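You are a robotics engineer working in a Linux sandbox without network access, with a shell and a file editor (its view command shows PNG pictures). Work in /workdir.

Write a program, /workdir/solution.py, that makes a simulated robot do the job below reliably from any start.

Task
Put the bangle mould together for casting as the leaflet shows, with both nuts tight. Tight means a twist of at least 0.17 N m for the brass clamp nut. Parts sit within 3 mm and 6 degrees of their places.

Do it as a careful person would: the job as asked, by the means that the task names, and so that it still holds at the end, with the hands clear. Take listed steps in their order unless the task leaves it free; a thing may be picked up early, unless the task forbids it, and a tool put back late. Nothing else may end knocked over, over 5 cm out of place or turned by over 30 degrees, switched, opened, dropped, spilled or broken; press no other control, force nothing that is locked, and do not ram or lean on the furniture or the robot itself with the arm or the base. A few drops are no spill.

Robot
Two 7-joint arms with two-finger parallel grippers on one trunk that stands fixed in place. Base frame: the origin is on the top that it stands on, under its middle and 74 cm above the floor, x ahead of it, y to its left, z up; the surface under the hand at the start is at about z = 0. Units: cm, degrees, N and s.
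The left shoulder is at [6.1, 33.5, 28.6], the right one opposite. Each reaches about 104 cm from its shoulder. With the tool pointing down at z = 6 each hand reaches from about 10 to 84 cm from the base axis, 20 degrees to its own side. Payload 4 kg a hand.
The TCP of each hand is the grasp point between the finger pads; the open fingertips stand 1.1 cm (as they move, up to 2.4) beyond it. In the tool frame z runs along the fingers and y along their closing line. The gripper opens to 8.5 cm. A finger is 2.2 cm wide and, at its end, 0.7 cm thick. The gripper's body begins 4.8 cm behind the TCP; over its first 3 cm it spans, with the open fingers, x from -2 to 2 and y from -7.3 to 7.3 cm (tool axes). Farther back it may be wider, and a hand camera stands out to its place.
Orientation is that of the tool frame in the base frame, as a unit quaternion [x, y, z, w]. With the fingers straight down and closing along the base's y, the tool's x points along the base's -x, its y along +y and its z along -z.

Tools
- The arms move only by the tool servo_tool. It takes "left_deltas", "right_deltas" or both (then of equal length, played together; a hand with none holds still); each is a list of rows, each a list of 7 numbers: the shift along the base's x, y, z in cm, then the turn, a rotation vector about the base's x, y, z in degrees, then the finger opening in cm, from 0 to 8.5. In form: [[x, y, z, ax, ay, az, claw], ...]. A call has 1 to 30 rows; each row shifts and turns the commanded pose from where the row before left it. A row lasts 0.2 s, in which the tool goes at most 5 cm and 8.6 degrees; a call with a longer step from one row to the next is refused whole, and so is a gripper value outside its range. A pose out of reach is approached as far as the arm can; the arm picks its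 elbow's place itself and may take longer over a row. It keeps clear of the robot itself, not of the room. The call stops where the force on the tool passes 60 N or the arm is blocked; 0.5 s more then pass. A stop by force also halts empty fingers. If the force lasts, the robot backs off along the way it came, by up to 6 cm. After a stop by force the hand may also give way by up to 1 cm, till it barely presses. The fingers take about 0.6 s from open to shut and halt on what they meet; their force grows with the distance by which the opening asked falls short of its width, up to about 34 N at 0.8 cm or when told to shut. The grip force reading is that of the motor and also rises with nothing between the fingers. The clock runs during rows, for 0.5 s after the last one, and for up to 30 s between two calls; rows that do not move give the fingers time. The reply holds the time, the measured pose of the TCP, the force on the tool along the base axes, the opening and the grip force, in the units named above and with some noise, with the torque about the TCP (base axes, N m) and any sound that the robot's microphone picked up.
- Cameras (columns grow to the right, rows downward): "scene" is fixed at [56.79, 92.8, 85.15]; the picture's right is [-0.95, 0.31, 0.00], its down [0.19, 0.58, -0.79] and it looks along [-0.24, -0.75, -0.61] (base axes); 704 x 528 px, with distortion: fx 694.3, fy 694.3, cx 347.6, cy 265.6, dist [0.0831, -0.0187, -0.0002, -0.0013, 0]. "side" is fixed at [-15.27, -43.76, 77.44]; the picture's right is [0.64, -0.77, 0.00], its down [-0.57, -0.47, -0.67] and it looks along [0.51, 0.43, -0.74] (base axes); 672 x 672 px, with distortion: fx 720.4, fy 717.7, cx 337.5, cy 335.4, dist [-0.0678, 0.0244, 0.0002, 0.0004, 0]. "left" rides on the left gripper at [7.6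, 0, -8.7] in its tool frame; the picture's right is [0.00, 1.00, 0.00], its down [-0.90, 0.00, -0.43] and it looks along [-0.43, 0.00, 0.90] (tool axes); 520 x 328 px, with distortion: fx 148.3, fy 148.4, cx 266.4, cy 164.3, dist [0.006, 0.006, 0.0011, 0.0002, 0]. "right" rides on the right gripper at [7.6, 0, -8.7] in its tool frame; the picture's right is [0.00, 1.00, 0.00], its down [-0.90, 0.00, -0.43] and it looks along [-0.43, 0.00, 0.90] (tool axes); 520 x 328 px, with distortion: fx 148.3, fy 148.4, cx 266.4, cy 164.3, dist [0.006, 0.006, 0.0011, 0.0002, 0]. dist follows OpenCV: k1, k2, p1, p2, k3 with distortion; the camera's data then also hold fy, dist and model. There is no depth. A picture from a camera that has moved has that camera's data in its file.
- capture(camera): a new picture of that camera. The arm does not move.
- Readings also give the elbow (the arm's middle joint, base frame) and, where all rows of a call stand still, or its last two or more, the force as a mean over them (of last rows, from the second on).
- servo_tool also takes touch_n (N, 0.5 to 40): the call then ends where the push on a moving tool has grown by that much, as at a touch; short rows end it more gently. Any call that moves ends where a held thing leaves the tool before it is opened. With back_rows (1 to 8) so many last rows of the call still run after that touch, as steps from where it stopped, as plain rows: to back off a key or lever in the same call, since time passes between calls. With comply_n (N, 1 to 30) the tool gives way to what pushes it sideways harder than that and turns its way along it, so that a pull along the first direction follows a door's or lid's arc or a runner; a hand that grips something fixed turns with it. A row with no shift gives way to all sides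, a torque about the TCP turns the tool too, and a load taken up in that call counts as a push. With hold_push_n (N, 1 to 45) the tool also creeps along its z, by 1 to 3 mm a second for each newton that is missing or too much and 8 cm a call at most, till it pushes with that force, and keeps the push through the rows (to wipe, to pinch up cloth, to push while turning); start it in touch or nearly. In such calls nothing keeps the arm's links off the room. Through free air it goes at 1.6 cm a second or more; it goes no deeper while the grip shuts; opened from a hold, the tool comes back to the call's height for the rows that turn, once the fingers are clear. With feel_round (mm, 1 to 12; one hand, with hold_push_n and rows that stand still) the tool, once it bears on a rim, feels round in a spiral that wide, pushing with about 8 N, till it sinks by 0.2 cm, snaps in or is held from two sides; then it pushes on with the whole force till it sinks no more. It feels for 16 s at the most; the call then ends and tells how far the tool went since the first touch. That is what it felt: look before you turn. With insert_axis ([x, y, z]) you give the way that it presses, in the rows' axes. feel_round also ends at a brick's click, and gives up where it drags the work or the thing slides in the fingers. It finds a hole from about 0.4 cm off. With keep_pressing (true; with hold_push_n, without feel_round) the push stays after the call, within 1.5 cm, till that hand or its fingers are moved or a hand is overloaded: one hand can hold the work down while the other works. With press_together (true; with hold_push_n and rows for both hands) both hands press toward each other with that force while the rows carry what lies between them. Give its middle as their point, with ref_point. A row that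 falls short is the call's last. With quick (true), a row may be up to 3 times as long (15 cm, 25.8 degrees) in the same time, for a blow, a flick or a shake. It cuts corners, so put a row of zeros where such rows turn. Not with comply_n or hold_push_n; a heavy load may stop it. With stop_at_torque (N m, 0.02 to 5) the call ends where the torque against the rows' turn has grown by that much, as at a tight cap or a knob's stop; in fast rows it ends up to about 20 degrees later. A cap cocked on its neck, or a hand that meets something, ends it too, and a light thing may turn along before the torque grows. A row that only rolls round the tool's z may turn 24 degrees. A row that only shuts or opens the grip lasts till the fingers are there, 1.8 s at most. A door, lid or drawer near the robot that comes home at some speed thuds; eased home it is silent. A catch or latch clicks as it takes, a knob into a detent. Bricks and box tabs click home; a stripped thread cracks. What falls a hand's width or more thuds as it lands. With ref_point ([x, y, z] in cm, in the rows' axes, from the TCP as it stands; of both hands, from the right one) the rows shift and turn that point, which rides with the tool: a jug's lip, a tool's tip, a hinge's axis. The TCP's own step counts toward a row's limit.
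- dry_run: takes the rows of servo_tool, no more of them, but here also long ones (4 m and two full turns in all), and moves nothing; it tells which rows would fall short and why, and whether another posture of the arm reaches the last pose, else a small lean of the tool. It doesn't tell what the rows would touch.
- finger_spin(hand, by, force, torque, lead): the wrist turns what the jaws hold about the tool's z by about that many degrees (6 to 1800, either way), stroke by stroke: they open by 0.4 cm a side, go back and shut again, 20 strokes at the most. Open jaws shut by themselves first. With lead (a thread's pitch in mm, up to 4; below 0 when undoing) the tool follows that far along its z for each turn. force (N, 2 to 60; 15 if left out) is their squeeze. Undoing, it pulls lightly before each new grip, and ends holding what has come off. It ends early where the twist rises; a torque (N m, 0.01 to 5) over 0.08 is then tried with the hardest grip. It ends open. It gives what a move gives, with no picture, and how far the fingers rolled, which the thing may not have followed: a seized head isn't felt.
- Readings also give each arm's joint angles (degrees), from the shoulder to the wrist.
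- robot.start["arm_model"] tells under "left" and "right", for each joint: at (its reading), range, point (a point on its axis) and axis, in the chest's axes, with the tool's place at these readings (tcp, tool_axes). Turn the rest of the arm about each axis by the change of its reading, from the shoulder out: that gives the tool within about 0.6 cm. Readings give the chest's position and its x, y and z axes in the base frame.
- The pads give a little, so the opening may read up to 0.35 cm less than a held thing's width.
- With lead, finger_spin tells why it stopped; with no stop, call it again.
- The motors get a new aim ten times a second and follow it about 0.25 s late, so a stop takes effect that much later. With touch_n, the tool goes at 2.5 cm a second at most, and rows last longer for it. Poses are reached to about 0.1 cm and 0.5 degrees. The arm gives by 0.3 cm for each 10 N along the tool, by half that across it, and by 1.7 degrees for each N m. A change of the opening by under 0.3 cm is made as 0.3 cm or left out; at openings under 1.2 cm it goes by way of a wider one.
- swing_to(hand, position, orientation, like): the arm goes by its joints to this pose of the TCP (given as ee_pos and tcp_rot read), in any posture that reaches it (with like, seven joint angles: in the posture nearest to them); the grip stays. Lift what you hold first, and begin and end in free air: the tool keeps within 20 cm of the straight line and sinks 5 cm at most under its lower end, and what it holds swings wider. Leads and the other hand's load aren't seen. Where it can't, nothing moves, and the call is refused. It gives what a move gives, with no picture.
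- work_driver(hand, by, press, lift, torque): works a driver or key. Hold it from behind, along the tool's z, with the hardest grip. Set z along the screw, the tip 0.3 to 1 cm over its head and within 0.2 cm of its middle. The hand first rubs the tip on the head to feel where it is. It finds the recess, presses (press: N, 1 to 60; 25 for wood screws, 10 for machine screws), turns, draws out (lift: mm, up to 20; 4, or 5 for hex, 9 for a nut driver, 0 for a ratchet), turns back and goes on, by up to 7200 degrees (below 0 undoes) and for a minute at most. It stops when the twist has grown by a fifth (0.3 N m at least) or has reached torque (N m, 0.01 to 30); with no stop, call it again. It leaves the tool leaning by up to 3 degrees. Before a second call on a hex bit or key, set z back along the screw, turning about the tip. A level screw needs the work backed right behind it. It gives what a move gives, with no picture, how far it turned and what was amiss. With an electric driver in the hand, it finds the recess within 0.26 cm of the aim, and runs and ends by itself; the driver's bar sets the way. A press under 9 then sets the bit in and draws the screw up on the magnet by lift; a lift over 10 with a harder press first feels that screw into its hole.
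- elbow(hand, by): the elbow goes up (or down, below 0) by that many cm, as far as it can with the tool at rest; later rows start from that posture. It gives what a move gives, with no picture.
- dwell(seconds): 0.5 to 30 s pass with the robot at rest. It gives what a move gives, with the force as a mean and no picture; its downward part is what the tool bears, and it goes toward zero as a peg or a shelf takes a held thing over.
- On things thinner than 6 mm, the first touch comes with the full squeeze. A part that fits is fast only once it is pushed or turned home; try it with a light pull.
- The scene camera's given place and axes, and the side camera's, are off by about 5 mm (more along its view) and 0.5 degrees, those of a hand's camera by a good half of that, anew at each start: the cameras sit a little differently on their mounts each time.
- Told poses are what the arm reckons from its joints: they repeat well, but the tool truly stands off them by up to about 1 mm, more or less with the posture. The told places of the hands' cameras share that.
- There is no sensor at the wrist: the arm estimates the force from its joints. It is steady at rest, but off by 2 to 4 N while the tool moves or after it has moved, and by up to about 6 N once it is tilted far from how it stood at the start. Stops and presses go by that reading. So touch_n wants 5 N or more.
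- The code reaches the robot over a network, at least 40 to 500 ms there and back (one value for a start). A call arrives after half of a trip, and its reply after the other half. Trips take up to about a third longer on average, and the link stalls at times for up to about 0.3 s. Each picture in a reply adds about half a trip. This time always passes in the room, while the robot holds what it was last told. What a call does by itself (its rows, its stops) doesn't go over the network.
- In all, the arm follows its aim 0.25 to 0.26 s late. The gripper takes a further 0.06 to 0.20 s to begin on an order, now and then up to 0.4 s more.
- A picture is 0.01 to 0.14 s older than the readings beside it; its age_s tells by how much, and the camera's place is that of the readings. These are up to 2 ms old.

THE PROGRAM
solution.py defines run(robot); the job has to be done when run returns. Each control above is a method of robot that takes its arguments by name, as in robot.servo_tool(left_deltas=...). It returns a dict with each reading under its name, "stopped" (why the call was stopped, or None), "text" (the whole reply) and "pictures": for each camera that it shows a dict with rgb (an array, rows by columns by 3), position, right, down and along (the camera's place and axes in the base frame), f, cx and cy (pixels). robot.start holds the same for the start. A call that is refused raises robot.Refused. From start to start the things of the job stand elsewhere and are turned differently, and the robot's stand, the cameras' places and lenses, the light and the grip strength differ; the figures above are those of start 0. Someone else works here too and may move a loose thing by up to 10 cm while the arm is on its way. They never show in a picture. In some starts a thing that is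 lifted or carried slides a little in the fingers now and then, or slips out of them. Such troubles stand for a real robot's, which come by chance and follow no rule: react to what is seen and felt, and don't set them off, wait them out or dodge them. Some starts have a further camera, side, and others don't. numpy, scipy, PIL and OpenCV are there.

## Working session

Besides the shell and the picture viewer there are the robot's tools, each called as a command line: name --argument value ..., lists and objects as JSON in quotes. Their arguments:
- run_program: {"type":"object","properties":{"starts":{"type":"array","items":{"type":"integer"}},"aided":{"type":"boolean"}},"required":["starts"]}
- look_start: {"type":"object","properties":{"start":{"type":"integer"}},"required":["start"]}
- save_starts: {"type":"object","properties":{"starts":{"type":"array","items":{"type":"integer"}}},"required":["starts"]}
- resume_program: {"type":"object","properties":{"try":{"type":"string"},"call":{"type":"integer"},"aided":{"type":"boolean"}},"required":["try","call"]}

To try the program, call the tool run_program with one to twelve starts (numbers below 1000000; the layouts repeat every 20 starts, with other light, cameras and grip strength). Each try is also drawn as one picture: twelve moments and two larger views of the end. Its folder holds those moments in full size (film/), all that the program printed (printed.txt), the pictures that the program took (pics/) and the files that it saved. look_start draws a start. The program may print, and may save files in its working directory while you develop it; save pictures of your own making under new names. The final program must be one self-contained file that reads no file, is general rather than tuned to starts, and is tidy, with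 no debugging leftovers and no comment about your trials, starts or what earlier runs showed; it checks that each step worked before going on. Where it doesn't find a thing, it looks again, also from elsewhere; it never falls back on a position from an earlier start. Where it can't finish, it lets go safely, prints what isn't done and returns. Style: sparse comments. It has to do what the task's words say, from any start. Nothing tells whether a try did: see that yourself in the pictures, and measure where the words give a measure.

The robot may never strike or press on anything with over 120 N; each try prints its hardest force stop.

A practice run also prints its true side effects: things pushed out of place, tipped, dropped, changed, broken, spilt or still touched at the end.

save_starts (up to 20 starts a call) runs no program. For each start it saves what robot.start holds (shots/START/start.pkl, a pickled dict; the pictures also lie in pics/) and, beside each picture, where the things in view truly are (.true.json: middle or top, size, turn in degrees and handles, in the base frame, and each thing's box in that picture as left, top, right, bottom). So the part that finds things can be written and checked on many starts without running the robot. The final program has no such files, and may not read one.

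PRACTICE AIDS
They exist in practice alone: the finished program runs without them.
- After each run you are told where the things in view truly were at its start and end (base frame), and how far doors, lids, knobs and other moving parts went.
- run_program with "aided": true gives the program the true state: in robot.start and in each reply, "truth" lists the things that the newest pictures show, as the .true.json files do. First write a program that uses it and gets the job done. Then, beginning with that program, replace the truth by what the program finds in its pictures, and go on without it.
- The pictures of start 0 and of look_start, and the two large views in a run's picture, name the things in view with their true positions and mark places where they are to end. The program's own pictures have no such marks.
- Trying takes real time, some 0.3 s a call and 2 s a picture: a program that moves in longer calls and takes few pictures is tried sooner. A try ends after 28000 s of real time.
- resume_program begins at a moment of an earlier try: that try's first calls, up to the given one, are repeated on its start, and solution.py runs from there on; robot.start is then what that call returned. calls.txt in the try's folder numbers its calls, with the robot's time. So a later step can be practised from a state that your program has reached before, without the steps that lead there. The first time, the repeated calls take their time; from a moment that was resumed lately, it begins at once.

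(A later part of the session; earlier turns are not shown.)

```bash
cd /workdir && python w/final.py && python -m py_compile solution.py && cp solution.py w/solution_065.py && cat solution.py
```

```text
1794 lines; longest [(120, 601), (120, 497), (120, 451), (119, 1591), (119, 1464), (119, 1250), (118, 1572), (118, 625), (118, 376), (118, 145), (117, 1687), (117, 1093), (117, 1011), (117, 648)]
unused def run
unused arg outline eye
"""Put the bangle mould together: core, half shells, plate, both nuts tight, vent tube and pouring cone."""
import contextlib
import copy
import functools
import itertools

import cv2
import numpy as np
from scipy.ndimage import gaussian_filter1d
from scipy.spatial.transform import Rotation as Rot

UP = np.array([0.0, 0.0, 1.0])


class Trouble(Exception):
    """A step did not work out."""


class Refusal(Trouble):
    """A move could not be made, and no harm is done."""


# ---------------------------------------------------------------- geometry

def wrap(angle):
    return (angle + 180.0) % 360.0 - 180.0


def unit(v):
    return v / np.maximum(np.linalg.norm(v, axis=-1, keepdims=True), 1e-9)


def heading(angle):
    return np.array([np.cos(np.radians(angle)), np.sin(np.radians(angle)), 0.0])


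def bearing(v):
    return np.degrees(np.arctan2(v[1], v[0]))


def turn(vector):
    return Rot.from_rotvec(np.radians(vector)).as_matrix()


def frame(yaw, lean=0.0, roll=0.0):
    """Tool axes: fingers down, camera looking along yaw, closing line tilted by roll, tips swung ahead by lean."""
    angles = np.stack(np.broadcast_arrays(yaw, roll, lean), -1) * [1, 1, -1]
    return Rot.from_euler('ZXY', angles, degrees=True).as_matrix() * [-1, 1, -1]


def pose_at(place, yaw, lean=0.0, roll=0.0):
    """A tool pose (x, y, z, yaw, lean, roll), or rows of them."""
    angles = np.stack(np.broadcast_arrays(yaw, lean, roll), -1)
    return np.concatenate(np.broadcast_arrays(np.asarray(place, float), angles), -1)


def offset(pose, by):
    return pose + pose_at(by, 0)


def raised(pose, by):
    return offset(pose, by * UP)


def tip_reach(opening):
    """How far the fingertips stand beyond the TCP."""
    return np.sqrt(5.72 ** 2 - (opening / 2 - 0.55) ** 2) - 3.26


def strain(joints):
    """How awkward rows of joint angles are; inf past the safe limits or with the wrist turned over."""
    used = abs(joints) / [150, 110, 165, 142, 150, 112, 162]
    straight = np.maximum(0, 1 - abs(joints[:, 5]) / 25)
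    cost = (used ** 8).sum(1) + abs(joints[:, 2]) / 25 + abs(joints[:, 4]) / 90 * (1 + 4 * straight)
    over = (joints[:, 5] < 0) & (abs(joints[:, 4]) > 70)
    return np.where((used.max(1) > 1) | (joints[:, 3] < 30) | over, np.inf, cost)


# ---------------------------------------------------------------- arms

class Arm:
    """One arm: its readings, its kinematics and its moves."""

    def __init__(self, robot, side, blocked):
        self.robot, self.side, self.blocked = robot, side, blocked
        self.sign = 1 if side == 'left' else -1
        model, chest = robot.start['arm_model'][side], np.array(robot.start['chest position'])
        self.zero, self.limits = np.array(model['at']), np.array(model['range'])[:, 1]
        self.points, self.axes = np.array(model['point']) + chest, unit(np.array(model['axis']))
        self.tcp = np.array(model['tcp']) + chest
        self.tool = Rot.from_matrix(np.array(model['tool_axes']).T).as_matrix()
        self.shoulder = self.points[0] * [1, 1, 0]
        self.claw, self.load, self.entry = 8.5, None, None
        self.mount, self.calibrated = np.zeros(6), False
        self.read(robot.start)
        self.aim = self.pose

    def read(self, reply):
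        def get(name):
            return np.array(reply[f'{self.side}_{name}'], float)
        self.p, self.R = get('ee_pos'), Rot.from_quat(get('tcp_rot')).as_matrix()
        self.opening, self.squeeze = float(get('gripper_width')), float(get('grip_force'))
        self.joints = get('joint angles')
        yaw, roll, back = Rot.from_matrix(self.R * [-1, 1, -1]).as_euler('ZXY', degrees=True)
        self.pose = pose_at(self.p, yaw, -back, roll)
        return reply

    def chain(self, joints):
        """TCP, tool axes, joint points and joint axes for rows of joint angles."""
        R, t = np.tile(np.eye(3), (len(joints), 1, 1)), np.zeros((len(joints), 3))
        points, axes = [], []
        for point, axis, change in zip(self.points, self.axes, (joints - self.zero).T):
            points.append(R @ point + t)
            axes.append(R @ axis)
            R = R @ turn(change[:, None] * axis)
            t = points[-1] - R @ point
        return R @ self.tcp + t, R @ self.tool, np.stack(points, 1), np.stack(axes, 1)

    def advance(self, joints, poses, free=1.0):
        """One least-motion step of the joints toward the poses, as the arm itself takes it."""
        p, R, points, axes = self.chain(joints)
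        wanted = frame(*poses[:, 3:].T)
        error = np.c_[poses[:, :3] - p, 30 * Rot.from_matrix(wanted @ R.transpose(0, 2, 1)).as_rotvec()]
        J = np.concatenate([np.cross(axes, p[:, None] - points), 30 * axes], 2) * np.reshape(free, (-1, 1))
        step = np.degrees(J @ np.linalg.solve(J.transpose(0, 2, 1) @ J + np.eye(6), error[..., None]))[..., 0]
        return joints + step / np.maximum(1, abs(step).max(1, keepdims=True) / 25)

    def reach(self, poses, joints):
        """Joint angles for the poses, near the given ones and with the same swivel of the elbow."""
        poses = np.atleast_2d(poses)
        joints = np.broadcast_to(joints, (len(poses), 7))
        for _ in range(16):
            joints = self.advance(joints, poses, [1, 1, 0, 1, 1, 1, 1])
        p, R = self.chain(joints)[:2]
        miss = abs(p - poses[:, :3]).max(1) + 30 * abs(R - frame(*poses[:, 3:].T)).max((1, 2))
        return np.where(miss[:, None] < 0.3, joints, 180.0)

    def postures(self, poses):
        """Six postures for each pose: three swivels of the elbow and the wrist either way round."""
        poses = np.repeat(poses, 3, 0)
        toward = bearing((poses[:, :3] - 31 * frame(*poses[:, 3:].T)[:, :, 2] - self.shoulder).T)
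        joints = np.tile([[0.0, 20, swivel, 115, 0, 45, 0] for swivel in (0, 25, -25)], (len(poses) // 3, 1))
        joints[:, 0], joints[:, 6] = -self.sign * toward, 180 - self.sign * (poses[:, 3] - toward)
        joints = self.reach(poses, joints)
        return wrap(np.stack([joints, joints * [1, 1, 1, 1, 1, -1, 1] + [0, 0, 0, 0, 180, 0, 180]], 1)).reshape(-1, 7)

    def call(self, control, **arguments):
        try:
            return self.read(getattr(self.robot, control)(**arguments))
        except self.robot.Refused as refusal:
            raise Refusal(f'the {self.side} arm refused: {refusal}') from None

    def halt(self, why):
        self.aim = self.pose
        if 'blocked' in why:
            self.blocked.append((self.pose, 12))
        raise Trouble(f'the {self.side} arm: {why}')

    def swing(self, pose, joints):
        orientation = Rot.from_matrix(frame(*pose[3:])).as_quat().tolist()
        stopped = self.call('swing_to', hand=self.side, position=pose[:3].tolist(), orientation=orientation,
                            like=joints.tolist())['stopped']
        if stopped or np.linalg.norm(self.p - pose[:3]) > 1:
            self.halt(stopped or 'fell short')
        self.aim = self.entry = np.array(pose, float)

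    def back_out(self):
        """Go back to where the last swing ended, with room for a load."""
        entry, self.entry = raised(self.entry, 3 * bool(self.load)), None
        self.go(raised(self.aim, max(0, entry[2] - self.aim[2])), 2.0)
        self.go(entry, 2.0)

    def play(self, rows, **options):
        """Run the rows; tells whether they ended at a touch."""
        for first in range(0, len(rows), 30):
            chunk = np.array(rows[first:first + 30], float).tolist()
            stopped = self.call('servo_tool', **{f'{self.side}_deltas': chunk}, **options)['stopped']
            if stopped and (not options or 'measured' in stopped):
                self.halt(stopped)
            if stopped:
                return True
        return False

    def still(self, count):
        return [[0, 0, 0, 0, 0, 0, self.claw]] * count

    def go(self, pose, step=3.5, **options):
        """Go straight from the commanded pose to this one; tells whether that ended at a touch."""
        span = np.r_[pose[:3] - self.aim[:3], wrap(pose[3:] - self.aim[3:])]
        count = int(max(np.linalg.norm(span[:3]) / step, np.linalg.norm(span[3:]) / 7)) + 1
        frames = frame(*np.linspace(self.aim[3:], self.aim[3:] + span[3:], count + 1).T)
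        turns = Rot.from_matrix(frames[1:] @ frames[:-1].transpose(0, 2, 1)).as_rotvec(degrees=True)
        if self.play([[*span[:3] / count, *by, self.claw] for by in turns] + self.still(1), **options):
            self.aim = self.aim + span * ((self.p - self.aim[:3]) @ span[:3]) / max(span[:3] @ span[:3], 1e-6)
            return True
        if np.linalg.norm(self.p - pose[:3]) > 0.8:
            self.halt('fell short')
        self.aim = np.array(pose, float)
        return False

    def spin(self, by, torque, pitch):
        """Turn what stands between the jaws; gives why that ended early, if so, and how far the fingers rolled."""
        reply = self.call('finger_spin', hand=self.side, by=by, force=60, torque=torque, lead=10 * pitch)
        self.aim = self.pose
        return reply['stopped'] or '', abs(reply.get('fingers rolled', 0))

    def unwind(self, yaw, joints):
        """Roll the upright tool back to a yaw, the way round that takes the wrist back to these joint angles."""
        wound = 1.2 * self.sign * (self.joints[6] - joints[6])
        by = wound + wrap(yaw - self.aim[3] - wound)
        count = int(abs(by) / 15) + 1
        self.play([[0, 0, 0, 0, 0, by / count, self.claw]] * count)
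        self.aim = np.r_[self.aim[:3], yaw, self.aim[4:]]

    def lower(self, pose, step):
        """Go down to the pose, or till something bears the tool; gives the height left to go."""
        touched, left = self.go(pose, step, touch_n=7), self.p[2] - pose[2]
        return max(0.01, left) if touched or left > 0.2 else 0.0

    def grip(self, opening):
        self.claw = float(np.clip(opening, 0, 8.5))
        self.play(self.still(3))

    def holds(self, width):
        return self.squeeze > 6 and -0.4 < self.opening - width < 0.6


# ---------------------------------------------------------------- cameras

CAMERA_AT = np.array([7.62, 0.0, -8.65])
CAMERA_AXES = turn([0, -25.5, 0]) @ turn([0, 0, 90])


def box(xs, ys, zs):
    return np.array([(x, y, z) for x in xs for y in ys for z in zs], float)


def grown(mask, by):
    return cv2.dilate(np.uint8(mask), cv2.getStructuringElement(cv2.MORPH_ELLIPSE, (2 * by + 1,) * 2)) > 0


class View:
    """A picture of a hand camera, with the tool's pose when it was taken."""

    def __init__(self, arm, picture):
        self.arm, self.tool_p, self.opening = arm, arm.p, arm.opening
        told = np.array([picture[k] for k in ('right', 'down', 'along')], float).T
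        self.tool_R = Rot.from_matrix(told @ CAMERA_AXES.T).as_matrix()
        self.rgb = np.asarray(picture['rgb'], np.float32)
        self.focal = np.array([picture['f'], picture.get('fy', picture['f'])], float)
        self.centre = np.array([picture['cx'], picture['cy']], float)
        self.dist = np.array(picture.get('dist', np.zeros(5)), float)
        self.clear = ~self.hand()
        logs = np.log(cv2.GaussianBlur(self.rgb, (0, 0), 0.7) + 4)
        tint = logs[..., ::2] - logs[..., 1:2]
        palm = self.paint([self.tool_p + box((-2, 2), (-3, 3), (-8, -5.5)) @ self.tool_R.T])
        self.red, self.blue = (tint - np.median(tint[palm], 0)).transpose(2, 0, 1)
        self.light = self.rgb.min(2) / np.percentile(self.rgb.min(2)[self.clear], 80)

    def camera(self, mount=None):
        mount = self.arm.mount if mount is None else mount
        return (self.tool_p + self.tool_R @ (CAMERA_AT + mount[:3]), self.tool_R @ turn(mount[3:]) @ CAMERA_AXES)

    def project(self, points, mount=None):
        eye, axes = self.camera(mount)
        local = (points - eye) @ axes
        flat = np.clip(local[..., :2] / np.maximum(local[..., 2:], 0.01), -4, 4)
        x, y, (k1, k2, p1, p2, k3) = flat[..., 0], flat[..., 1], self.dist
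        r = x * x + y * y
        return self.centre + self.focal * np.stack([x * k + 2 * p1 * x * y + p2 * (r + 2 * x * x),
                                                    y * k + 2 * p2 * x * y + p1 * (r + 2 * y * y)], -1)

    def at_height(self, pixels, z):
        flat = cv2.undistortPoints(((np.reshape(pixels, (-1, 1, 2)) - self.centre) / self.focal),
                                   np.eye(3), self.dist)[:, 0]
        eye, axes = self.camera()
        rays = np.c_[flat, np.ones(len(flat))] @ axes.T
        return eye + rays * ((z - eye[2]) / np.minimum(rays[:, 2], -0.01))[:, None]

    def paint(self, hulls):
        mask = np.zeros(self.rgb.shape[:2], np.uint8)
        for hull in hulls:
            pixels = np.round(self.project(hull) * 8).astype(np.int32)
            cv2.fillConvexPoly(mask, cv2.convexHull(pixels), 1, shift=3)
        return mask > 0

    def less(self, mask):
        view = copy.copy(self)
        view.clear = self.clear & ~grown(mask, 2)
        return view

    def without(self, parts):
        """This view, less what the parts cover."""
        return self.less(self.paint([hull for part in parts for hull in part.hulls()]))

    def stencil(self, kind):
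        """This view with white where the picture has that kind of part's colour, and black elsewhere."""
        view = copy.copy(self)
        view.mask = cv2.morphologyEx(kind.colour(self).astype(np.uint8), cv2.MORPH_OPEN, np.ones((3, 3))) > 0
        view.rgb = view.mask[..., None] * np.float32([255, 200, 0])
        return view

    def hand(self):
        """Where the gripper covers the picture."""
        half, tip = self.opening / 2, tip_reach(self.opening)
        hulls = [box((-2, 2), (-4, 4), (-8, -4.9))]
        for s in (-1, 1):
            hulls += [np.r_[box((-1.1, 1.1), (s * half, s * (half + 0.7)), (tip,)),
                            box((-1.1, 1.1), (s * half, s * (half + 1.45)), (tip - 0.8, tip - 3.8))],
                      np.r_[box((-1.4, 1.4), (s * half, s * (half + 2.4)), (tip - 3.9,)),
                            box((-2, 2), (s * 0.5, s * 7.3), (-7.5,))]]
        hulls = [self.tool_p + hull @ self.tool_R.T for hull in hulls]
        return grown(self.paint(hulls), 2 if self.arm.calibrated else 14)

    def sample(self, image, pixels):
        pixels = np.asarray(pixels, np.float32)
        grid = pixels.reshape(-1, 1, 2) if pixels.ndim == 2 else pixels
        values = cv2.remap(image.astype(np.float32), grid, None, cv2.INTER_LINEAR)
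        return values.reshape(pixels.shape[:-1] + image.shape[2:])

    def edges(self, points, tangents, reach, channels):
        """The picture's edges next to the projected points: places, normals and which were found."""
        pixels = self.project(points)
        along = unit(self.project(points + 0.01 * tangents) - pixels)
< truncated lines 329-1509 >
... down that stands."""
        load, aside = arm.load, 1.7 * heading(bearing(seat.p - seat.on.p) + 90)
        poses = load.over((seat.p + [aside, -aside]) * [1, 1, 0] + PLATE_TOP * UP, yaw)
        pose = poses[self.clearance(arm, arm.reach(poses, arm.joints), arm.opening, load.part).argmax()]
        arm.go(raised(pose, 2.0), 1.0)
        left = arm.lower(raised(pose, -0.9), 0.2)
        arm.go(raised(pose, 2.0), 1.0)
        if not 0.4 < left < 1.4:
            self.blocked.append((pose, 4))
            raise Trouble(f'the foot of the {load.kind.name} is not where it should be')
        load.p = load.p - (left - 0.9) * UP @ arm.R

    def insert(self, arm, seat, yaw):
        """Lower the load into its seat, trying round about wherever it lands short; tells whether it went in."""
        load, kind = arm.load, arm.load.kind
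        if not kind.big:
            self.gauge(arm, seat, yaw)
        arm.go(load.over(seat.p * [1, 1, 0] + (seat.entry + 0.8) * UP, yaw), 1.0)
        short, beyond = (SHELL_HOVER, 0.0) if kind is SHELL else (seat.short, 0.7)
        centre, shift, twist, tries, ledge = np.zeros(3), np.zeros(3), 0.0, 0, seat.entry
        for count in range(24 if kind.big or load.missed else 7):
            if kind.big and count % 6 < 2:
                self.look(arm)
            goal = load.over(seat.p + shift + (short - beyond) * UP, yaw + twist)
            arm.go(np.r_[goal[:2], arm.aim[2], goal[3:]], 1.0)
            high = arm.lower(goal, 0.2) - beyond
            if high < 0.2:
                if kind is SHELL:
                    self.rock(arm, seat, seat.p + shift, yaw)
                return high > (-0.5 if kind.big else -0.3)
            if not arm.holds(load.grasp.width):
                raise Trouble(f'the {kind.name} slipped out')
            foot, tries = seat.p[2] + short + high, tries + 1
            if foot < ledge - 0.22:
                centre, ledge, tries = shift, foot, 1
            threaded = ledge < seat.entry - 0.5
            shift = centre + (0.08 if threaded else 0.075 * np.sqrt(tries)) * heading(137.5 * tries)
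            twist = 0.5 * (tries // 2 % 4) * (-1) ** tries * (threaded and kind is PLATE)
            arm.go(np.r_[arm.aim[:2], arm.p[2] + 0.3, arm.aim[3:]], 1.0)
        load.missed = True
        return False

    def rock(self, arm, seat, place, yaw):
        """Take a shell on down its stud. The second dips one horn to turn the first out of the other's way."""
        load, stud, square = arm.load, place + (STUD + 0.03) * heading(seat.yaw), -wrap(2 * seat.turned) / 2
        ways = [(SHELL_HOVER, 2.5, 0), (1.95, 2.5, 3), (1.95, -1.5, 3), (1.5, -2.5, 1.5)]
        ways += [(SHELL_DROP, square + twist, 0) for twist in (2.2, -1.4, 0.7, 0)]
        for high, twist, dip in ways if self.fitted(SHELL) else ways[-1:]:
            attitude = yaw + twist, load.lean - dip * np.sign(load.R[1, 0])
            hole = frame(*attitude) @ (load.p + load.R @ [STUD, 0, 0.4])
            arm.go(pose_at(stud + (high + 0.4) * UP - hole, *attitude), 0.2)

    def place(self, arm, seat):
        """Carry the load to the seat and leave it there; gives the tool's pose and joint angles at the seat."""
        load = arm.load
        for _ in range(4):
            cost, pose, joints = self.landing(arm, load, seat)
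            if not np.isfinite(cost):
                break
            expected = seat.p
            try:
                self.track(self.inspect(arm, pose, joints))
            except Refusal:
                continue
            seat = min(self.seats(load.kind), key=seat.apart)
            yaw = pose[3] if load.kind.round else load.yaw_for(seat.yaw)
            if np.linalg.norm(seat.p - expected) < 1 and abs(load.lean - pose[4]) < 5 and self.insert(arm, seat, yaw):
                self.let_go(arm, raised(arm.aim, -0.6) if load.kind is SHELL else None)
                load.part.p, load.part.R = seat.p + NUT_START * (load.kind is NUT) * UP, turn([0, 0, seat.yaw])
                return pose, joints
        raise Trouble(f'the {load.kind.name} does not go into its place')

    def settled(self, part):
        """Count the part as fitted if it sits in one of its places."""
        for seat in self.seats(part.kind):
            if seat.holds(part):
                part.fitted, part.R = True, turn([0, 0, part.yaw])
                part.p[2] = part.p[2] if part.kind is NUT else seat.p[2]
        return part.fitted

    def outlook(self, seat):
        """How awkward it will be to stand up what lies on its side, with the plate in this seat."""
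        future, cost = copy.copy(self), 0.0
        plate = Part(PLATE, seat.p, turn([0, 0, seat.yaw]))
        plate.fitted = True
        future.parts = [plate, *self.fitted(CORE), *(Part(NUT, plate.at((x, 0, 0.8)), plate.R) for x in (STUD, -STUD))]
        for part in self.loose(VENT) + self.loose(CONE):
            if not part.upright:
                grasp = part.kind.grasps[0]
                grip = part.grips(grasp, np.array([bearing(part.R[:, 2])]), -45)[0]
                load = Load(part, grasp, grip[:3], frame(*grip[3:]))
                cost += min(30, *(future.landing(arm, load, future.seats(part.kind)[0])[0] for arm in self.arms))
        return cost

    def next_move(self, kind):
        """The next part and, if it can be taken, its seat (none: shift it), hand, grasp, pose and joint angles."""
        parts, seats, centre = self.loose(kind), self.seats(kind), self.fitted(BASE)[0].p
        parts = [part for part in parts if np.linalg.norm(part.middle - centre) < 9] or parts
        plans = {(part, seat): self.plan(part, seat) for part in parts for seat in seats}

        def total(move):
            later = [plan[0] for other, plan in plans.items() if not set(other) & set(move)]
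            return plans[move][0] + 0.9 * min(later + [50]) + (self.outlook(move[1]) if kind is PLATE else 0)

        move = min(plans, key=total)
        direct, part = np.isfinite(plans[move][0]), move[0]
        ready = part.upright if kind is NUT else kind.round or part.shifted or part.R[2, 2] > 0.998
        if direct and ready:
            return *move, *plans[move][1:]
        beside = [other for other in self.parts if not other.fitted and other not in parts
                  and np.linalg.norm(other.middle - part.middle) < 7]
        shifts = {other: self.plan(other, None) for other in ([part] if direct else parts + beside)}
        other = min(shifts, key=lambda other: shifts[other][0] + (other in beside) * (3 + 20 * other.shifted))
        if np.isfinite(shifts[other][0]):
            return other, None, *shifts[other][1:]
        return (*move, *plans[move][1:]) if direct else (part,)

    def attempt(self, kind):
        """One go at bringing a part of this kind into its place."""
        if len(self.loose(kind) + self.fitted(kind)) < STEPS.count(kind):
            self.take_stock(self.survey())
        if any(self.settled(part) for part in self.loose(kind)):
            return
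        if not self.loose(kind):
            raise Trouble(f'the {kind.name} is not to be found')
        expected, *move = self.next_move(kind)
        if not move:
            expected.balks += 1
            self.drag(expected)
            raise Trouble(f'no hand can take the {kind.name} where it is')
        seat, arm, grasp, grip, joints = move
        part = self.spot(expected, self.inspect(arm, grip, joints))
        if part.kind is kind and self.settled(part):
            return
        axis = 2 if part.kind.round else 0
        if np.linalg.norm(part.middle - expected.middle) > 1 or part.R[:, axis] @ expected.R[:, axis] < 0.97:
            raise Trouble(f'the {kind.name} keeps moving')
        askew = bearing(part.R[:, axis]) - bearing(expected.R[:, axis]) if abs(part.R[2, axis]) < 0.9 else 0
        grip = part.grips(grasp, np.array([grip[3] + askew]), grip[4])[0]
        if not self.pick(arm, part, grasp, grip) or not seat:
            self.shift(arm)
            raise Trouble(f'the {kind.name} lies awkwardly')
        last, self.reviewed = self.place(arm, seat), False
        try:
            part.fitted = True
            views = self.inspect(arm, *last)
            self.track(views)
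        except Trouble:
            self.parts.remove(part)
            raise
        part.fitted = False
        if not self.settled(self.spot(part, views)):
            raise Trouble(f'the {kind.name} did not stay in its place')

    def twist(self, shell):
        return wrap(2 * (shell.yaw - self.fitted(BASE)[0].yaw)) / 2

    def crooked(self):
        """Whether a shell stands askew on its stud while it can still be turned."""
        limit = min(2 + self.nudges / 2, 5)
        return not self.fitted(PLATE) and any(abs(self.twist(shell)) > limit for shell in self.fitted(SHELL))

    def square(self):
        """Push the side of the shell that stands most askew back into line, with the shut fingers."""
        shell, base = max(self.fitted(SHELL), key=lambda shell: abs(self.twist(shell))), self.fitted(BASE)[0]
        along, centre, poses = shell.yaw - self.twist(shell), base.p, []
        way, self.nudges = along + 90 * np.sign(self.twist(shell)), self.nudges + 1
        for ahead, lean in itertools.product((1, -1), range(-30, 31, 10)):
            attitude, overhang = (way + 90 - 90 * ahead, lean), 0.7 * np.tan(np.radians(max(0, -ahead * lean)))
            corner = centre + heading(along) - (SHELL_SIDE[1][1] + RUN_UP + overhang) * heading(way) + 2.5 * UP
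            poses.append(pose_at(corner - frame(*attitude) @ [-1.1 * ahead, 0, tip_reach(0)], *attitude))
        arm, pose, joints = self.handiest(np.array(poses), 0, abs(np.array(poses)[:, 4]) / 8)
        self.track(self.inspect(arm, pose, joints))
        if np.linalg.norm(base.p - centre) < 0.5:
            pose = offset(pose, base.p - centre)
            self.stroke(arm, pose, (RUN_UP + 0.08 + abs(pose[4]) / 200) * heading(way), False)
            self.track(self.inspect(arm, pose, joints))
        if self.crooked():
            raise Trouble('the shells stand askew')

    def tighten(self):
        """Spin a nut down its stud till it takes the twist asked for, give it some more, and see that it is down."""
        nut, best = next(nut for nut in self.fitted(NUT) if not nut.tight), (np.inf,)
        grasp = NUT.grasps[0]
        for arm, ahead in itertools.product(self.arms, (-80, -95, -65)):
            stroke = nut.grips(grasp, bearing(nut.p - arm.shoulder) + ahead - np.array([0, 80, 160]), 0)
            joints = arm.postures(stroke)[::6]
            cost = strain(joints).sum() + 20 * max(0, 0.5 - self.clearance(arm, joints, SPIN_OPENING, nut).min())
            best = min(best, (cost, arm, stroke[0], joints[0]), key=lambda option: option[0])
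        if len(best) == 1:
            raise Trouble('no hand can turn the nut')
        _, arm, pose, joints = best
        high = self.nut_height(nut, self.inspect(arm, pose, joints))
        seated = PLATE_TOP + grasp.at[2] - 0.95 + tip_reach(grasp.width)
        arm.claw = SPIN_OPENING
        arm.go(np.r_[nut.p[:2], arm.aim[2:]], 2.0)
        arm.play(arm.still(2))
        if arm.lower(np.r_[arm.aim[:2], seated + max(0.0, high), arm.aim[3:]], 0.4):
            raise Trouble('the fingers do not get round the nut')
        for _ in range(4):
            stopped, rolled = arm.spin(1800, TIGHT, PITCH)
            high -= PITCH * rolled / 360
            arm.go(np.r_[arm.aim[:2], seated + max(0.0, high), arm.aim[3:]])
            if stopped:
                break
        if 'twist' in stopped:
            arm.spin(45, FIRM, PITCH)
        arm.go(raised(arm.aim, 4.5), 1.0)
        arm.unwind(pose[3], joints)
        arm.claw = 8.5
        nut.tight = self.nut_height(nut, self.inspect(arm, pose, joints)) < 0.25 and 'twist' in stopped
        if not nut.tight:
            raise Trouble('a nut does not come tight')

    def nut_height(self, nut, views):
        """How far the nut stands above the plate."""
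        self.track(views)
        fits = [Body(NUT.shape, np.r_[nut.p[:2], PLATE_TOP + high], np.eye(3), (0.5, 0.5, 0.7, 0, 0, 0))
                for high in (0, NUT_START)]
        fit(fits, views, (4, 3, 2, 2))
        seen = max(fits, key=lambda body: body.match)
        if seen.match < LIKELY or np.linalg.norm((seen.p - nut.p)[:2]) > 0.5:
            self.parts.remove(nut)
            raise Trouble('a nut is not to be seen on its stud')
        nut.p = seen.p
        return nut.p[2] - PLATE_TOP

    def review(self):
        """Look the finished mould over; what has left its port has to be fitted again."""
        plate = self.fitted(PLATE)[0]
        poses = pose_at([*plate.p[:2], 11], EVERY_WAY)
        arm, pose, joints = self.handiest(poses, 8.5, 3 * abs(np.sin(np.radians(EVERY_WAY - plate.yaw))))
        views = self.inspect(arm, pose, joints)
        self.track(views)
        self.reviewed = True
        for part in self.fitted(VENT) + self.fitted(CONE):
            part.fitted = False
            with contextlib.suppress(Trouble):
                self.settled(self.spot(part, views))

    def to_do(self):
        """The steps that are left, in the leaflet's order, each as words and as a function."""
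        steps = []
        for kind in dict.fromkeys(STEPS):
            missing = STEPS.count(kind) - len(self.fitted(kind))
            steps += [(f'fit a {kind.name}', functools.partial(self.attempt, kind))] * missing
            if kind is SHELL and self.crooked():
                steps.append(('square the shells', self.square))
            if kind is NUT:
                steps += [('tighten a nut', self.tighten)] * (2 - sum(nut.tight for nut in self.fitted(NUT)))
        return steps + [('look the mould over', self.review)] * (not self.reviewed)

    def assemble(self):
        self.begin()
        goes, in_a_row = 0, 0
        while self.to_do():
            if goes == MOST_GOES:
                raise Trouble('too many steps had to be repeated')
            goes += 1
            try:
                self.free_hands()
                self.to_do()[0][1]()
                in_a_row = 0
            except Trouble as trouble:
                in_a_row += 1
                if in_a_row == MOST_IN_A_ROW:
                    raise

    def withdraw(self):
        """Put down what is still held and take both hands clear."""
        for _ in range(3):
            with contextlib.suppress(Trouble):
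                self.free_hands()
            for arm in self.arms:
                with contextlib.suppress(Trouble):
                    if arm.p[2] < 14:
                        arm.go(raised(arm.aim, 15 - arm.p[2]), 1.5)
                    self.park(arm)


def run(robot):
    job = Job(robot)
    try:
        job.assemble()
        print('The mould is put together and both nuts are tight.')
    except Exception as trouble:
        print(f'Stopped, as {trouble}. Not done: {", ".join(words for words, _ in job.to_do())}.')
    job.withdraw()
```

run_program --starts '[250,251,252,253,254,255,256,257,258,259,260,261]'

```text
start 250: the program ran to its end; ended at 1226 s after 399 calls; force stops 0; side effects: none; picture: runs/065_start250/film.png
truly, at the start (base frame, cm): mould base plate middle [19.9, 4.7, 2.5], turned 104.0 degrees; mould core middle [18.8, 24.2, 3.2], turned 38.0 degrees; pink half shell middle [29.8, 31.2, 1.5], turned -90.0 degrees; pink half shell middle [30.0, 18.5, 1.5], turned 90.0 degrees; blue mould plate middle [29.3, -14.5, 1.6], turned -11.0 degrees; orange pouring cone middle [18.0, -11.8, 3.1], turned -88.0 degrees; green vent tube middle [18.7, -34.4, 2.0], turned 132.0 degrees; brass clamp nut middle [27.8, -32.2, 1.3], turned -95.0 degrees; brass clamp nut middle [20.7, -26.2, 1.8], turned -88.0 degrees; leaflet middle [50.5, 11.5, 13.3], turned -87.0 degrees; black felt tray middle [25.7, -18.1, 0.9], turned -88.0 degrees; grey felt tray middle [25.8, 26.0, 0.6], turned -90.0 degrees
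truly, at the end (base frame, cm): mould base plate middle [19.9, 4.7, 2.5], turned 104.0 degrees; mould core middle [20.0, 4.7, 3.9], turned 8.0 degrees; pink half shell middle [20.6, 1.9, 2.2], turned -75.0 degrees; pink half shell middle [19.2, 7.6, 2.2], turned 105.0 degrees; blue mould plate middle [19.9, 4.8, 4.3], turned -76.0 degrees; orange pouring cone middle [23.3, 5.6, 5.3], turned -119.0 degrees; green vent tube middle [16.6, 4.0, 5.2], turned -168.0 degrees; brass clamp nut middle [18.7, 9.5, 5.3], turned 173.0 degrees; brass clamp nut middle [21.1, 0.0, 5.3], turned -46.0 degrees; grey felt tray middle [25.8, 26.0, 0.6], turned -90.0 degrees; black felt tray middle [25.7, -18.1, 0.9], turned -88.0 degrees; leaflet middle [50.5, 11.5, 13.3], turned -87.0 degrees
The mould is put together and both nuts are tight.

start 251: the program ran to its end; ended at 2058 s after 927 calls; force stops 0; side effects: none; picture: runs/065_start251/film.png
truly, at the start (base frame, cm): mould base plate middle [18.9, 6.7, 2.5], turned -54.0 degrees; mould core middle [18.7, 31.7, 3.2], turned -97.0 degrees; pink half shell middle [29.4, 35.6, 1.5], turned -97.0 degrees; pink half shell middle [28.1, 25.3, 1.5], turned 83.0 degrees; blue mould plate middle [29.8, -15.0, 1.6], turned -90.0 degrees; orange pouring cone middle [17.3, -29.6, 2.1], turned -32.0 degrees; green vent tube middle [20.3, -28.0, 0.6], turned -6.0 degrees; brass clamp nut middle [21.2, -22.3, 1.8], turned 27.0 degrees; brass clamp nut middle [22.1, -13.2, 1.8], turned -130.0 degrees; leaflet middle [52.8, 6.8, 13.3], turned -91.0 degrees; black felt tray middle [25.8, -15.0, 0.9], turned -90.0 degrees; grey felt tray middle [24.8, 30.9, 0.6], turned -97.0 degrees
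truly, at the end (base frame, cm): mould base plate middle [18.9, 6.7, 2.5], turned -55.0 degrees; mould core middle [18.9, 6.7, 3.9], turned -157.0 degrees; pink half shell middle [20.7, 4.3, 2.2], turned -57.0 degrees; pink half shell middle [17.2, 9.2, 2.2], turned 125.0 degrees; blue mould plate middle [18.9, 6.7, 4.3], turned 125.0 degrees; orange pouring cone middle [16.2, 4.7, 5.3], turned 28.0 degrees; green vent tube middle [21.7, 8.7, 5.2], turned 54.0 degrees; brass clamp nut middle [16.1, 10.7, 5.3], turned -68.0 degrees; brass clamp nut middle [21.7, 2.7, 5.3], turned -59.0 degrees; grey felt tray middle [24.8, 30.9, 0.6], turned -97.0 degrees; black felt tray middle [25.8, -14.9, 0.9], turned -90.0 degrees; leaflet middle [52.8, 6.8, 13.3], turned -91.0 degrees
The mould is put together and both nuts are tight.

start 252: the program ran to its end; ended at 1124 s after 425 calls; force stops 0; side effects: none; picture: runs/065_start252/film.png
truly, at the start (base frame, cm): mould base plate middle [23.9, 8.8, 2.5], turned 175.0 degrees; mould core middle [18.6, 34.8, 3.2], turned 153.0 degrees; pink half shell middle [29.5, 33.9, 1.5], turned -84.0 degrees; pink half shell middle [30.6, 23.6, 1.5], turned 96.0 degrees; blue mould plate middle [29.8, -15.0, 1.6], turned -90.0 degrees; orange pouring cone middle [17.0, -29.9, 2.1], turned 106.0 degrees; green vent tube middle [27.9, -24.9, 2.5], turned -38.0 degrees; brass clamp nut middle [24.6, -6.3, 1.8], turned 95.0 degrees; brass clamp nut middle [28.7, -29.5, 1.3], turned -40.0 degrees; leaflet middle [51.0, -0.3, 13.3], turned -92.0 degrees; grey felt tray middle [26.0, 28.3, 0.6], turned -84.0 degrees; black felt tray middle [25.8, -15.0, 0.9], turned -90.0 degrees
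truly, at the end (base frame, cm): mould base plate middle [23.9, 8.8, 2.5], turned 175.0 degrees; mould core middle [23.9, 8.7, 3.9], turned 78.0 degrees; pink half shell middle [20.9, 9.0, 2.2], turned 173.0 degrees; pink half shell middle [26.9, 8.4, 2.2], turned -6.0 degrees; blue mould plate middle [23.9, 8.7, 4.3], turned -5.0 degrees; orange pouring cone middle [24.3, 12.1, 5.3], turned 46.0 degrees; green vent tube middle [23.7, 5.3, 5.2], turned -9.0 degrees; brass clamp nut middle [28.8, 8.3, 5.3], turned 15.0 degrees; brass clamp nut middle [19.0, 9.2, 5.3], turned -36.0 degrees; grey felt tray middle [26.0, 28.3, 0.6], turned -84.0 degrees; black felt tray middle [25.8, -15.0, 0.9], turned -90.0 degrees; leaflet middle [51.0, -0.3, 13.3], turned -92.0 degrees
The mould is put together and both nuts are tight.

start 253: the program ran to its end; ended at 1049 s after 385 calls; force stops 0; side effects: none; picture: runs/065_start253/film.png
truly, at the start (base frame, cm): mould base plate middle [24.5, -6.2, 2.5], turned 119.0 degrees; mould core middle [24.6, 16.0, 3.2], turned -90.0 degrees; pink half shell middle [34.8, 21.2, 1.5], turned -90.0 degrees; pink half shell middle [34.8, 10.8, 1.5], turned 90.0 degrees; blue mould plate middle [35.3, -31.8, 1.6], turned -103.0 degrees; orange pouring cone middle [23.3, -23.5, 3.1], turned -90.0 degrees; green vent tube middle [28.2, -21.1, 2.5], turned 140.0 degrees; brass clamp nut middle [21.6, -36.9, 1.8], turned 27.0 degrees; brass clamp nut middle [23.7, -45.0, 1.3], turned -40.0 degrees; leaflet middle [58.4, -8.9, 13.3], turned -89.0 degrees; grey felt tray middle [30.8, 16.0, 0.6], turned -90.0 degrees; black felt tray middle [30.9, -30.0, 0.9], turned -90.0 degrees
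truly, at the end (base frame, cm): mould base plate middle [24.5, -6.2, 2.5], turned 119.0 degrees; mould core middle [24.5, -6.2, 3.9], turned -105.0 degrees; pink half shell middle [23.1, -3.6, 2.2], turned 119.0 degrees; pink half shell middle [25.9, -8.8, 2.2], turned -61.0 degrees; blue mould plate middle [24.5, -6.1, 4.3], turned -61.0 degrees; orange pouring cone middle [27.5, -4.4, 5.3], turned -89.0 degrees; green vent tube middle [21.5, -7.8, 5.2], turned -144.0 degrees; brass clamp nut middle [26.8, -10.5, 5.3], turned 126.0 degrees; brass clamp nut middle [22.1, -1.9, 5.3], turned 87.0 degrees; black felt tray middle [30.8, -30.0, 0.9], turned -90.0 degrees; grey felt tray middle [30.8, 16.0, 0.6], turned -90.0 degrees; leaflet middle [58.4, -8.9, 13.3], turned -89.0 degrees
The mould is put together and both nuts are tight.

start 254: the program ran to its end; ended at 1733 s after 639 calls; force stops 0; side effects: none; picture: runs/065_start254/film.png
truly, at the start (base frame, cm): mould base plate middle [31.1, 2.7, 2.5], turned 126.0 degrees; mould core middle [27.6, 32.2, 3.2], turned 96.0 degrees; pink half shell middle [38.7, 31.7, 1.5], turned -86.0 degrees; pink half shell middle [32.9, 22.1, 1.5], turned -61.0 degrees; blue mould plate middle [39.8, -20.0, 1.6], turned -90.0 degrees; orange pouring cone middle [41.9, -32.4, 1.1], turned -126.0 degrees; green vent tube middle [36.9, -12.2, 2.5], turned -13.0 degrees; brass clamp nut middle [26.7, -28.9, 1.8], turned -142.0 degrees; brass clamp nut middle [28.5, -34.3, 1.3], turned -172.0 degrees; leaflet middle [59.9, -4.9, 13.3], turned -92.0 degrees; grey felt tray middle [35.1, 26.2, 0.6], turned -86.0 degrees; black felt tray middle [35.8, -20.0, 0.9], turned -90.0 degrees
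truly, at the end (base frame, cm): mould base plate middle [31.1, 2.6, 2.5], turned 126.0 degrees; mould core middle [31.0, 2.6, 3.9], turned 53.0 degrees; pink half shell middle [32.9, 0.3, 2.2], turned -54.0 degrees; pink half shell middle [29.4, 5.0, 2.2], turned 126.0 degrees; blue mould plate middle [31.0, 2.6, 4.3], turned -54.0 degrees; orange pouring cone middle [33.8, 4.6, 5.3], turned 84.0 degrees; green vent tube middle [28.3, 0.6, 5.2], turned -74.0 degrees; brass clamp nut middle [28.2, 6.6, 5.3], turned -23.0 degrees; brass clamp nut middle [33.9, -1.3, 5.3], turned -87.0 degrees; grey felt tray middle [35.1, 26.2, 0.6], turned -86.0 degrees; black felt tray middle [35.8, -20.0, 0.9], turned -90.0 degrees
The mould is put together and both nuts are tight.

start 255: the program ran to its end; ended at 1535 s after 546 calls; force stops 0; side effects: none; picture: runs/065_start255/film.png
truly, at the start (base frame, cm): mould base plate middle [22.8, -2.7, 2.5], turned -169.0 degrees; mould core middle [18.3, 21.4, 3.2], turned -98.0 degrees; pink half shell middle [28.5, 23.6, 1.5], turned -94.0 degrees; pink half shell middle [27.7, 13.2, 1.5], turned 86.0 degrees; blue mould plate middle [29.2, -24.3, 1.6], turned -91.0 degrees; orange pouring cone middle [21.6, -20.5, 2.6], turned 87.0 degrees; green vent tube middle [30.7, -32.5, 2.5], turned -112.0 degrees; brass clamp nut middle [21.0, -25.4, 1.8], turned 4.0 degrees; brass clamp nut middle [23.2, -39.5, 1.3], turned -9.0 degrees; leaflet middle [50.0, -4.9, 13.3], turned -93.0 degrees
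truly, at the end (base frame, cm): mould base plate middle [22.8, -2.7, 2.5], turned -169.0 degrees; mould core middle [22.7, -2.7, 3.9], turned -113.0 degrees; pink half shell middle [19.9, -3.4, 2.2], turned -169.0 degrees; pink half shell middle [25.7, -2.2, 2.2], turned 13.0 degrees; blue mould plate middle [22.8, -2.7, 4.3], turned 11.0 degrees; orange pouring cone middle [22.1, 0.7, 5.3], turned 145.0 degrees; green vent tube middle [23.5, -6.1, 5.2], turned 173.0 degrees; brass clamp nut middle [18.0, -3.7, 5.3], turned -72.0 degrees; brass clamp nut middle [27.6, -1.7, 5.3], turned 0.0 degrees; black felt tray middle [25.3, -24.2, 0.9], turned -91.0 degrees; grey felt tray middle [24.1, 18.8, 0.6], turned -94.0 degrees; leaflet middle [50.0, -4.9, 13.3], turned -93.0 degrees
The mould is put together and both nuts are tight.

start 256: the program ran to its end; ended at 1056 s after 381 calls; force stops 0; side effects: none; picture: runs/065_start256/film.png
truly, at the start (base frame, cm): mould base plate middle [33.2, -0.9, 2.5], turned 44.0 degrees; mould core middle [23.2, 14.8, 3.2], turned -46.0 degrees; pink half shell middle [33.1, 25.7, 1.5], turned -170.0 degrees; pink half shell middle [34.6, 15.3, 1.5], turned 89.0 degrees; blue mould plate middle [33.6, -25.3, 1.6], turned 159.0 degrees; orange pouring cone middle [23.7, -16.4, 3.1], turned -94.0 degrees; green vent tube middle [26.2, -38.1, 2.0], turned -112.0 degrees; brass clamp nut middle [21.8, -38.0, 1.3], turned -173.0 degrees; brass clamp nut middle [34.5, -37.7, 1.3], turned -173.0 degrees; leaflet middle [56.8, -0.4, 13.3], turned -88.0 degrees; black felt tray middle [30.7, -23.4, 0.9], turned -94.0 degrees; grey felt tray middle [30.7, 20.6, 0.6], turned -92.0 degrees
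truly, at the end (base frame, cm): mould base plate middle [33.2, -0.8, 2.5], turned 44.0 degrees; mould core middle [33.2, -0.8, 3.9], turned -47.0 degrees; pink half shell middle [31.0, -2.9, 2.2], turned -135.0 degrees; pink half shell middle [35.3, 1.2, 2.2], turned 43.0 degrees; blue mould plate middle [33.2, -0.9, 4.3], turned -136.0 degrees; orange pouring cone middle [35.6, -3.4, 5.3], turned 115.0 degrees; green vent tube middle [30.8, 1.7, 5.2], turned 37.0 degrees; brass clamp nut middle [29.7, -4.3, 5.3], turned -133.0 degrees; brass clamp nut middle [36.7, 2.6, 5.3], turned 179.0 degrees; black felt tray middle [30.7, -23.4, 0.9], turned -94.0 degrees; grey felt tray middle [30.7, 20.6, 0.6], turned -92.0 degrees
The mould is put together and both nuts are tight.

start 257: the program ran to its end; ended at 1138 s after 463 calls; force stops 0; side effects: none; picture: runs/065_start257/film.png
truly, at the start (base frame, cm): mould base plate middle [29.7, 10.3, 2.5], turned -92.0 degrees; mould core middle [23.8, 26.3, 3.2], turned -126.0 degrees; pink half shell middle [34.8, 36.2, 1.5], turned -90.0 degrees; pink half shell middle [34.8, 25.8, 1.5], turned 90.0 degrees; blue mould plate middle [34.5, -13.2, 1.6], turned -85.0 degrees; orange pouring cone middle [26.0, -30.1, 2.1], turned -29.0 degrees; green vent tube middle [30.2, -21.7, 2.5], turned 42.0 degrees; brass clamp nut middle [21.9, -22.9, 1.8], turned 19.0 degrees; brass clamp nut middle [34.8, -22.8, 1.8], turned -121.0 degrees; leaflet middle [55.7, 15.8, 13.3], turned -92.0 degrees; grey felt tray middle [30.8, 31.0, 0.6], turned -90.0 degrees; black felt tray middle [30.5, -13.6, 0.9], turned -85.0 degrees
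truly, at the end (base frame, cm): mould base plate middle [29.6, 10.3, 2.5], turned -92.0 degrees; mould core middle [29.6, 10.3, 3.9], turned -157.0 degrees; pink half shell middle [29.5, 7.3, 2.2], turned -91.0 degrees; pink half shell middle [29.7, 13.3, 2.2], turned 88.0 degrees; blue mould plate middle [29.6, 10.3, 4.3], turned -92.0 degrees; orange pouring cone middle [33.0, 10.2, 5.3], turned -43.0 degrees; green vent tube middle [26.1, 10.4, 5.2], turned 71.0 degrees; brass clamp nut middle [29.8, 15.2, 5.3], turned -122.0 degrees; brass clamp nut middle [29.5, 5.4, 5.3], turned -47.0 degrees; grey felt tray middle [30.8, 31.0, 0.6], turned -90.0 degrees; black felt tray middle [30.5, -13.6, 0.9], turned -85.0 degrees; leaflet middle [55.7, 15.8, 13.3], turned -92.0 degrees
The mould is put together and both nuts are tight.

start 258: the program ran to its end; ended at 1020 s after 386 calls; force stops 0; side effects: none; picture: runs/065_start258/film.png
truly, at the start (base frame, cm): mould base plate middle [21.2, 4.2, 2.5], turned -73.0 degrees; mould core middle [18.5, 22.3, 3.2], turned 38.0 degrees; pink half shell middle [29.8, 31.2, 1.5], turned -90.0 degrees; pink half shell middle [29.8, 20.8, 1.5], turned 90.0 degrees; blue mould plate middle [29.8, -20.0, 1.6], turned -90.0 degrees; orange pouring cone middle [18.3, -13.5, 3.1], turned -90.0 degrees; green vent tube middle [22.1, -21.0, 2.5], turned -146.0 degrees; brass clamp nut middle [18.3, -28.3, 1.8], turned -64.0 degrees; brass clamp nut middle [23.4, -35.0, 1.3], turned -53.0 degrees; leaflet middle [52.0, -1.3, 13.3], turned -94.0 degrees; grey felt tray middle [25.8, 26.0, 0.6], turned -90.0 degrees; black felt tray middle [25.8, -20.0, 0.9], turned -90.0 degrees
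truly, at the end (base frame, cm): mould base plate middle [21.2, 4.2, 2.5], turned -73.0 degrees; mould core middle [21.2, 4.3, 3.9], turned 22.0 degrees; pink half shell middle [21.9, 1.4, 2.2], turned -74.0 degrees; pink half shell middle [20.3, 7.1, 2.2], turned 107.0 degrees; blue mould plate middle [21.2, 4.2, 4.3], turned -74.0 degrees; orange pouring cone middle [24.5, 5.2, 5.3], turned -132.0 degrees; green vent tube middle [17.9, 3.3, 5.2], turned -116.0 degrees; brass clamp nut middle [22.5, -0.5, 5.3], turned 8.0 degrees; brass clamp nut middle [19.8, 8.9, 5.3], turned 1.0 degrees; grey felt tray middle [25.8, 26.0, 0.6], turned -90.0 degrees; black felt tray middle [25.8, -20.0, 0.9], turned -90.0 degrees; leaflet middle [52.0, -1.3, 13.3], turned -94.0 degrees
The mould is put together and both nuts are tight.

start 259: the program ran to its end; ended at 1118 s after 393 calls; force stops 0; side effects: none; picture: runs/065_start259/film.png
truly, at the start (base frame, cm): mould base plate middle [22.9, 4.6, 2.5], turned 165.0 degrees; mould core middle [18.1, 25.9, 3.2], turned -89.0 degrees; pink half shell middle [24.7, 33.5, 1.5], turned 92.0 degrees; pink half shell middle [28.5, 20.9, 1.5], turned 91.0 degrees; blue mould plate middle [29.8, -20.0, 1.6], turned -90.0 degrees; orange pouring cone middle [25.4, -29.9, 2.6], turned -26.0 degrees; green vent tube middle [21.7, -19.2, 2.5], turned -109.0 degrees; brass clamp nut middle [21.8, -23.2, 1.8], turned -143.0 degrees; brass clamp nut middle [30.5, -28.9, 1.8], turned 58.0 degrees; leaflet middle [48.8, 6.9, 13.3], turned -89.0 degrees; grey felt tray middle [24.3, 26.0, 0.6], turned -89.0 degrees; black felt tray middle [25.8, -20.0, 0.9], turned -90.0 degrees
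truly, at the end (base frame, cm): mould base plate middle [22.9, 4.6, 2.5], turned 165.0 degrees; mould core middle [22.8, 4.5, 3.9], turned -118.0 degrees; pink half shell middle [25.7, 3.7, 2.2], turned -15.0 degrees; pink half shell middle [20.0, 5.3, 2.2], turned 165.0 degrees; blue mould plate middle [22.8, 4.6, 4.3], turned -15.0 degrees; orange pouring cone middle [23.8, 7.9, 5.3], turned 38.0 degrees; green vent tube middle [22.0, 1.2, 5.2], turned -126.0 degrees; brass clamp nut middle [18.1, 5.9, 5.3], turned 104.0 degrees; brass clamp nut middle [27.6, 3.3, 5.3], turned 14.0 degrees; grey felt tray middle [24.3, 26.0, 0.6], turned -89.0 degrees; black felt tray middle [25.8, -20.0, 0.9], turned -90.0 degrees; leaflet middle [48.8, 6.9, 13.3], turned -89.0 degrees
The mould is put together and both nuts are tight.

start 260: the program ran to its end; ended at 1112 s after 384 calls; force stops 0; side effects: none; picture: runs/065_start260/film.png
truly, at the start (base frame, cm): mould base plate middle [34.7, 2.3, 2.5], turned -111.0 degrees; mould core middle [22.7, 24.3, 3.2], turned 8.0 degrees; pink half shell middle [33.5, 30.0, 1.5], turned 176.0 degrees; pink half shell middle [32.8, 19.4, 1.5], turned 79.0 degrees; blue mould plate middle [34.8, -20.0, 1.6], turned -90.0 degrees; orange pouring cone middle [23.3, -13.5, 3.1], turned -90.0 degrees; green vent tube middle [24.5, -29.0, 2.5], turned 173.0 degrees; brass clamp nut middle [30.2, -32.6, 1.3], turned 23.0 degrees; brass clamp nut middle [29.1, -11.1, 1.8], turned 4.0 degrees; leaflet middle [55.8, 6.5, 13.3], turned -94.0 degrees; black felt tray middle [30.8, -20.0, 0.9], turned -90.0 degrees; grey felt tray middle [29.9, 25.3, 0.6], turned -101.0 degrees
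truly, at the end (base frame, cm): mould base plate middle [34.7, 2.3, 2.5], turned -112.0 degrees; mould core middle [34.7, 2.4, 3.9], turned -7.0 degrees; pink half shell middle [33.6, -0.4, 2.2], turned -112.0 degrees; pink half shell middle [35.8, 5.1, 2.2], turned 68.0 degrees; blue mould plate middle [34.7, 2.4, 4.3], turned -112.0 degrees; orange pouring cone middle [37.9, 1.1, 5.3], turned -165.0 degrees; green vent tube middle [31.5, 3.7, 5.2], turned -52.0 degrees; brass clamp nut middle [32.9, -2.2, 5.3], turned 73.0 degrees; brass clamp nut middle [36.5, 6.9, 5.3], turned 2.0 degrees; grey felt tray middle [29.9, 25.3, 0.6], turned -101.0 degrees; black felt tray middle [30.8, -20.0, 0.9], turned -90.0 degrees; leaflet middle [55.8, 6.5, 13.3], turned -94.0 degrees
The mould is put together and both nuts are tight.

start 261: the program ran to its end; ended at 1435 s after 511 calls; force stops 0; side effects: none; picture: runs/065_start261/film.png
truly, at the start (base frame, cm): mould base plate middle [26.1, -2.9, 2.5], turned 17.0 degrees; mould core middle [22.8, 22.0, 3.2], turned -100.0 degrees; pink half shell middle [33.9, 24.2, 1.5], turned 66.0 degrees; pink half shell middle [31.9, 15.2, 1.5], turned 80.0 degrees; blue mould plate middle [34.8, -25.0, 1.6], turned -90.0 degrees; orange pouring cone middle [25.8, -18.1, 2.6], turned 38.0 degrees; green vent tube middle [31.5, -33.5, 2.5], turned -170.0 degrees; brass clamp nut middle [23.3, -28.2, 1.8], turned -90.0 degrees; brass clamp nut middle [25.1, -37.7, 1.3], turned 28.0 degrees; leaflet middle [56.2, -8.8, 13.3], turned -86.0 degrees; grey felt tray middle [28.9, 21.0, 0.6], turned -100.0 degrees; black felt tray middle [30.8, -25.0, 0.9], turned -90.0 degrees
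truly, at the end (base frame, cm): mould base plate middle [26.1, -2.9, 2.5], turned 17.0 degrees; mould core middle [26.1, -2.9, 3.9], turned -91.0 degrees; pink half shell middle [28.9, -1.9, 2.2], turned 15.0 degrees; pink half shell middle [23.2, -3.6, 2.2], turned -162.0 degrees; blue mould plate middle [26.1, -3.0, 4.3], turned 17.0 degrees; orange pouring cone middle [25.0, 0.4, 5.3], turned 39.0 degrees; green vent tube middle [27.1, -6.2, 5.2], turned 161.0 degrees; brass clamp nut middle [21.4, -4.3, 5.3], turned -114.0 degrees; brass clamp nut middle [30.8, -1.5, 5.3], turned 46.0 degrees; black felt tray middle [30.8, -25.0, 0.9], turned -90.0 degrees; grey felt tray middle [28.9, 21.0, 0.6], turned -100.0 degrees; leaflet middle [56.2, -8.8, 13.3], turned -86.0 degrees
The mould is put together and both nuts are tight.
```

```bash
cd /workdir && cat w/chk.py | head -60; ls runs/065_start251; ls runs/065_start251/film
```

```text
# chk.py RUNGLOB : outcome line and trouble counts
import sys,glob,re,collections
for d in sorted(glob.glob(f'runs/{sys.argv[1]}*')):
    T=[l for l in open(d+'/debug.txt') if l.startswith('TROUBLE')]
    c=collections.Counter('drop' if 'held thing' in l or 'slipped' in l else l[8:48].strip() for l in T)
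    print(d[5:],open(d+'/printed.txt').read().strip()[:40],dict(c))
calls.txt
film
film.png
pics
printed.txt
solution.py
00_0s.png
01_59s.png
02_101s.png
03_206s.png
04_288s.png
05_439s.png
06_617s.png
07_970s.png
08_1216s.png
09_1506s.png
10_1761s.png
11_2058s.png
```

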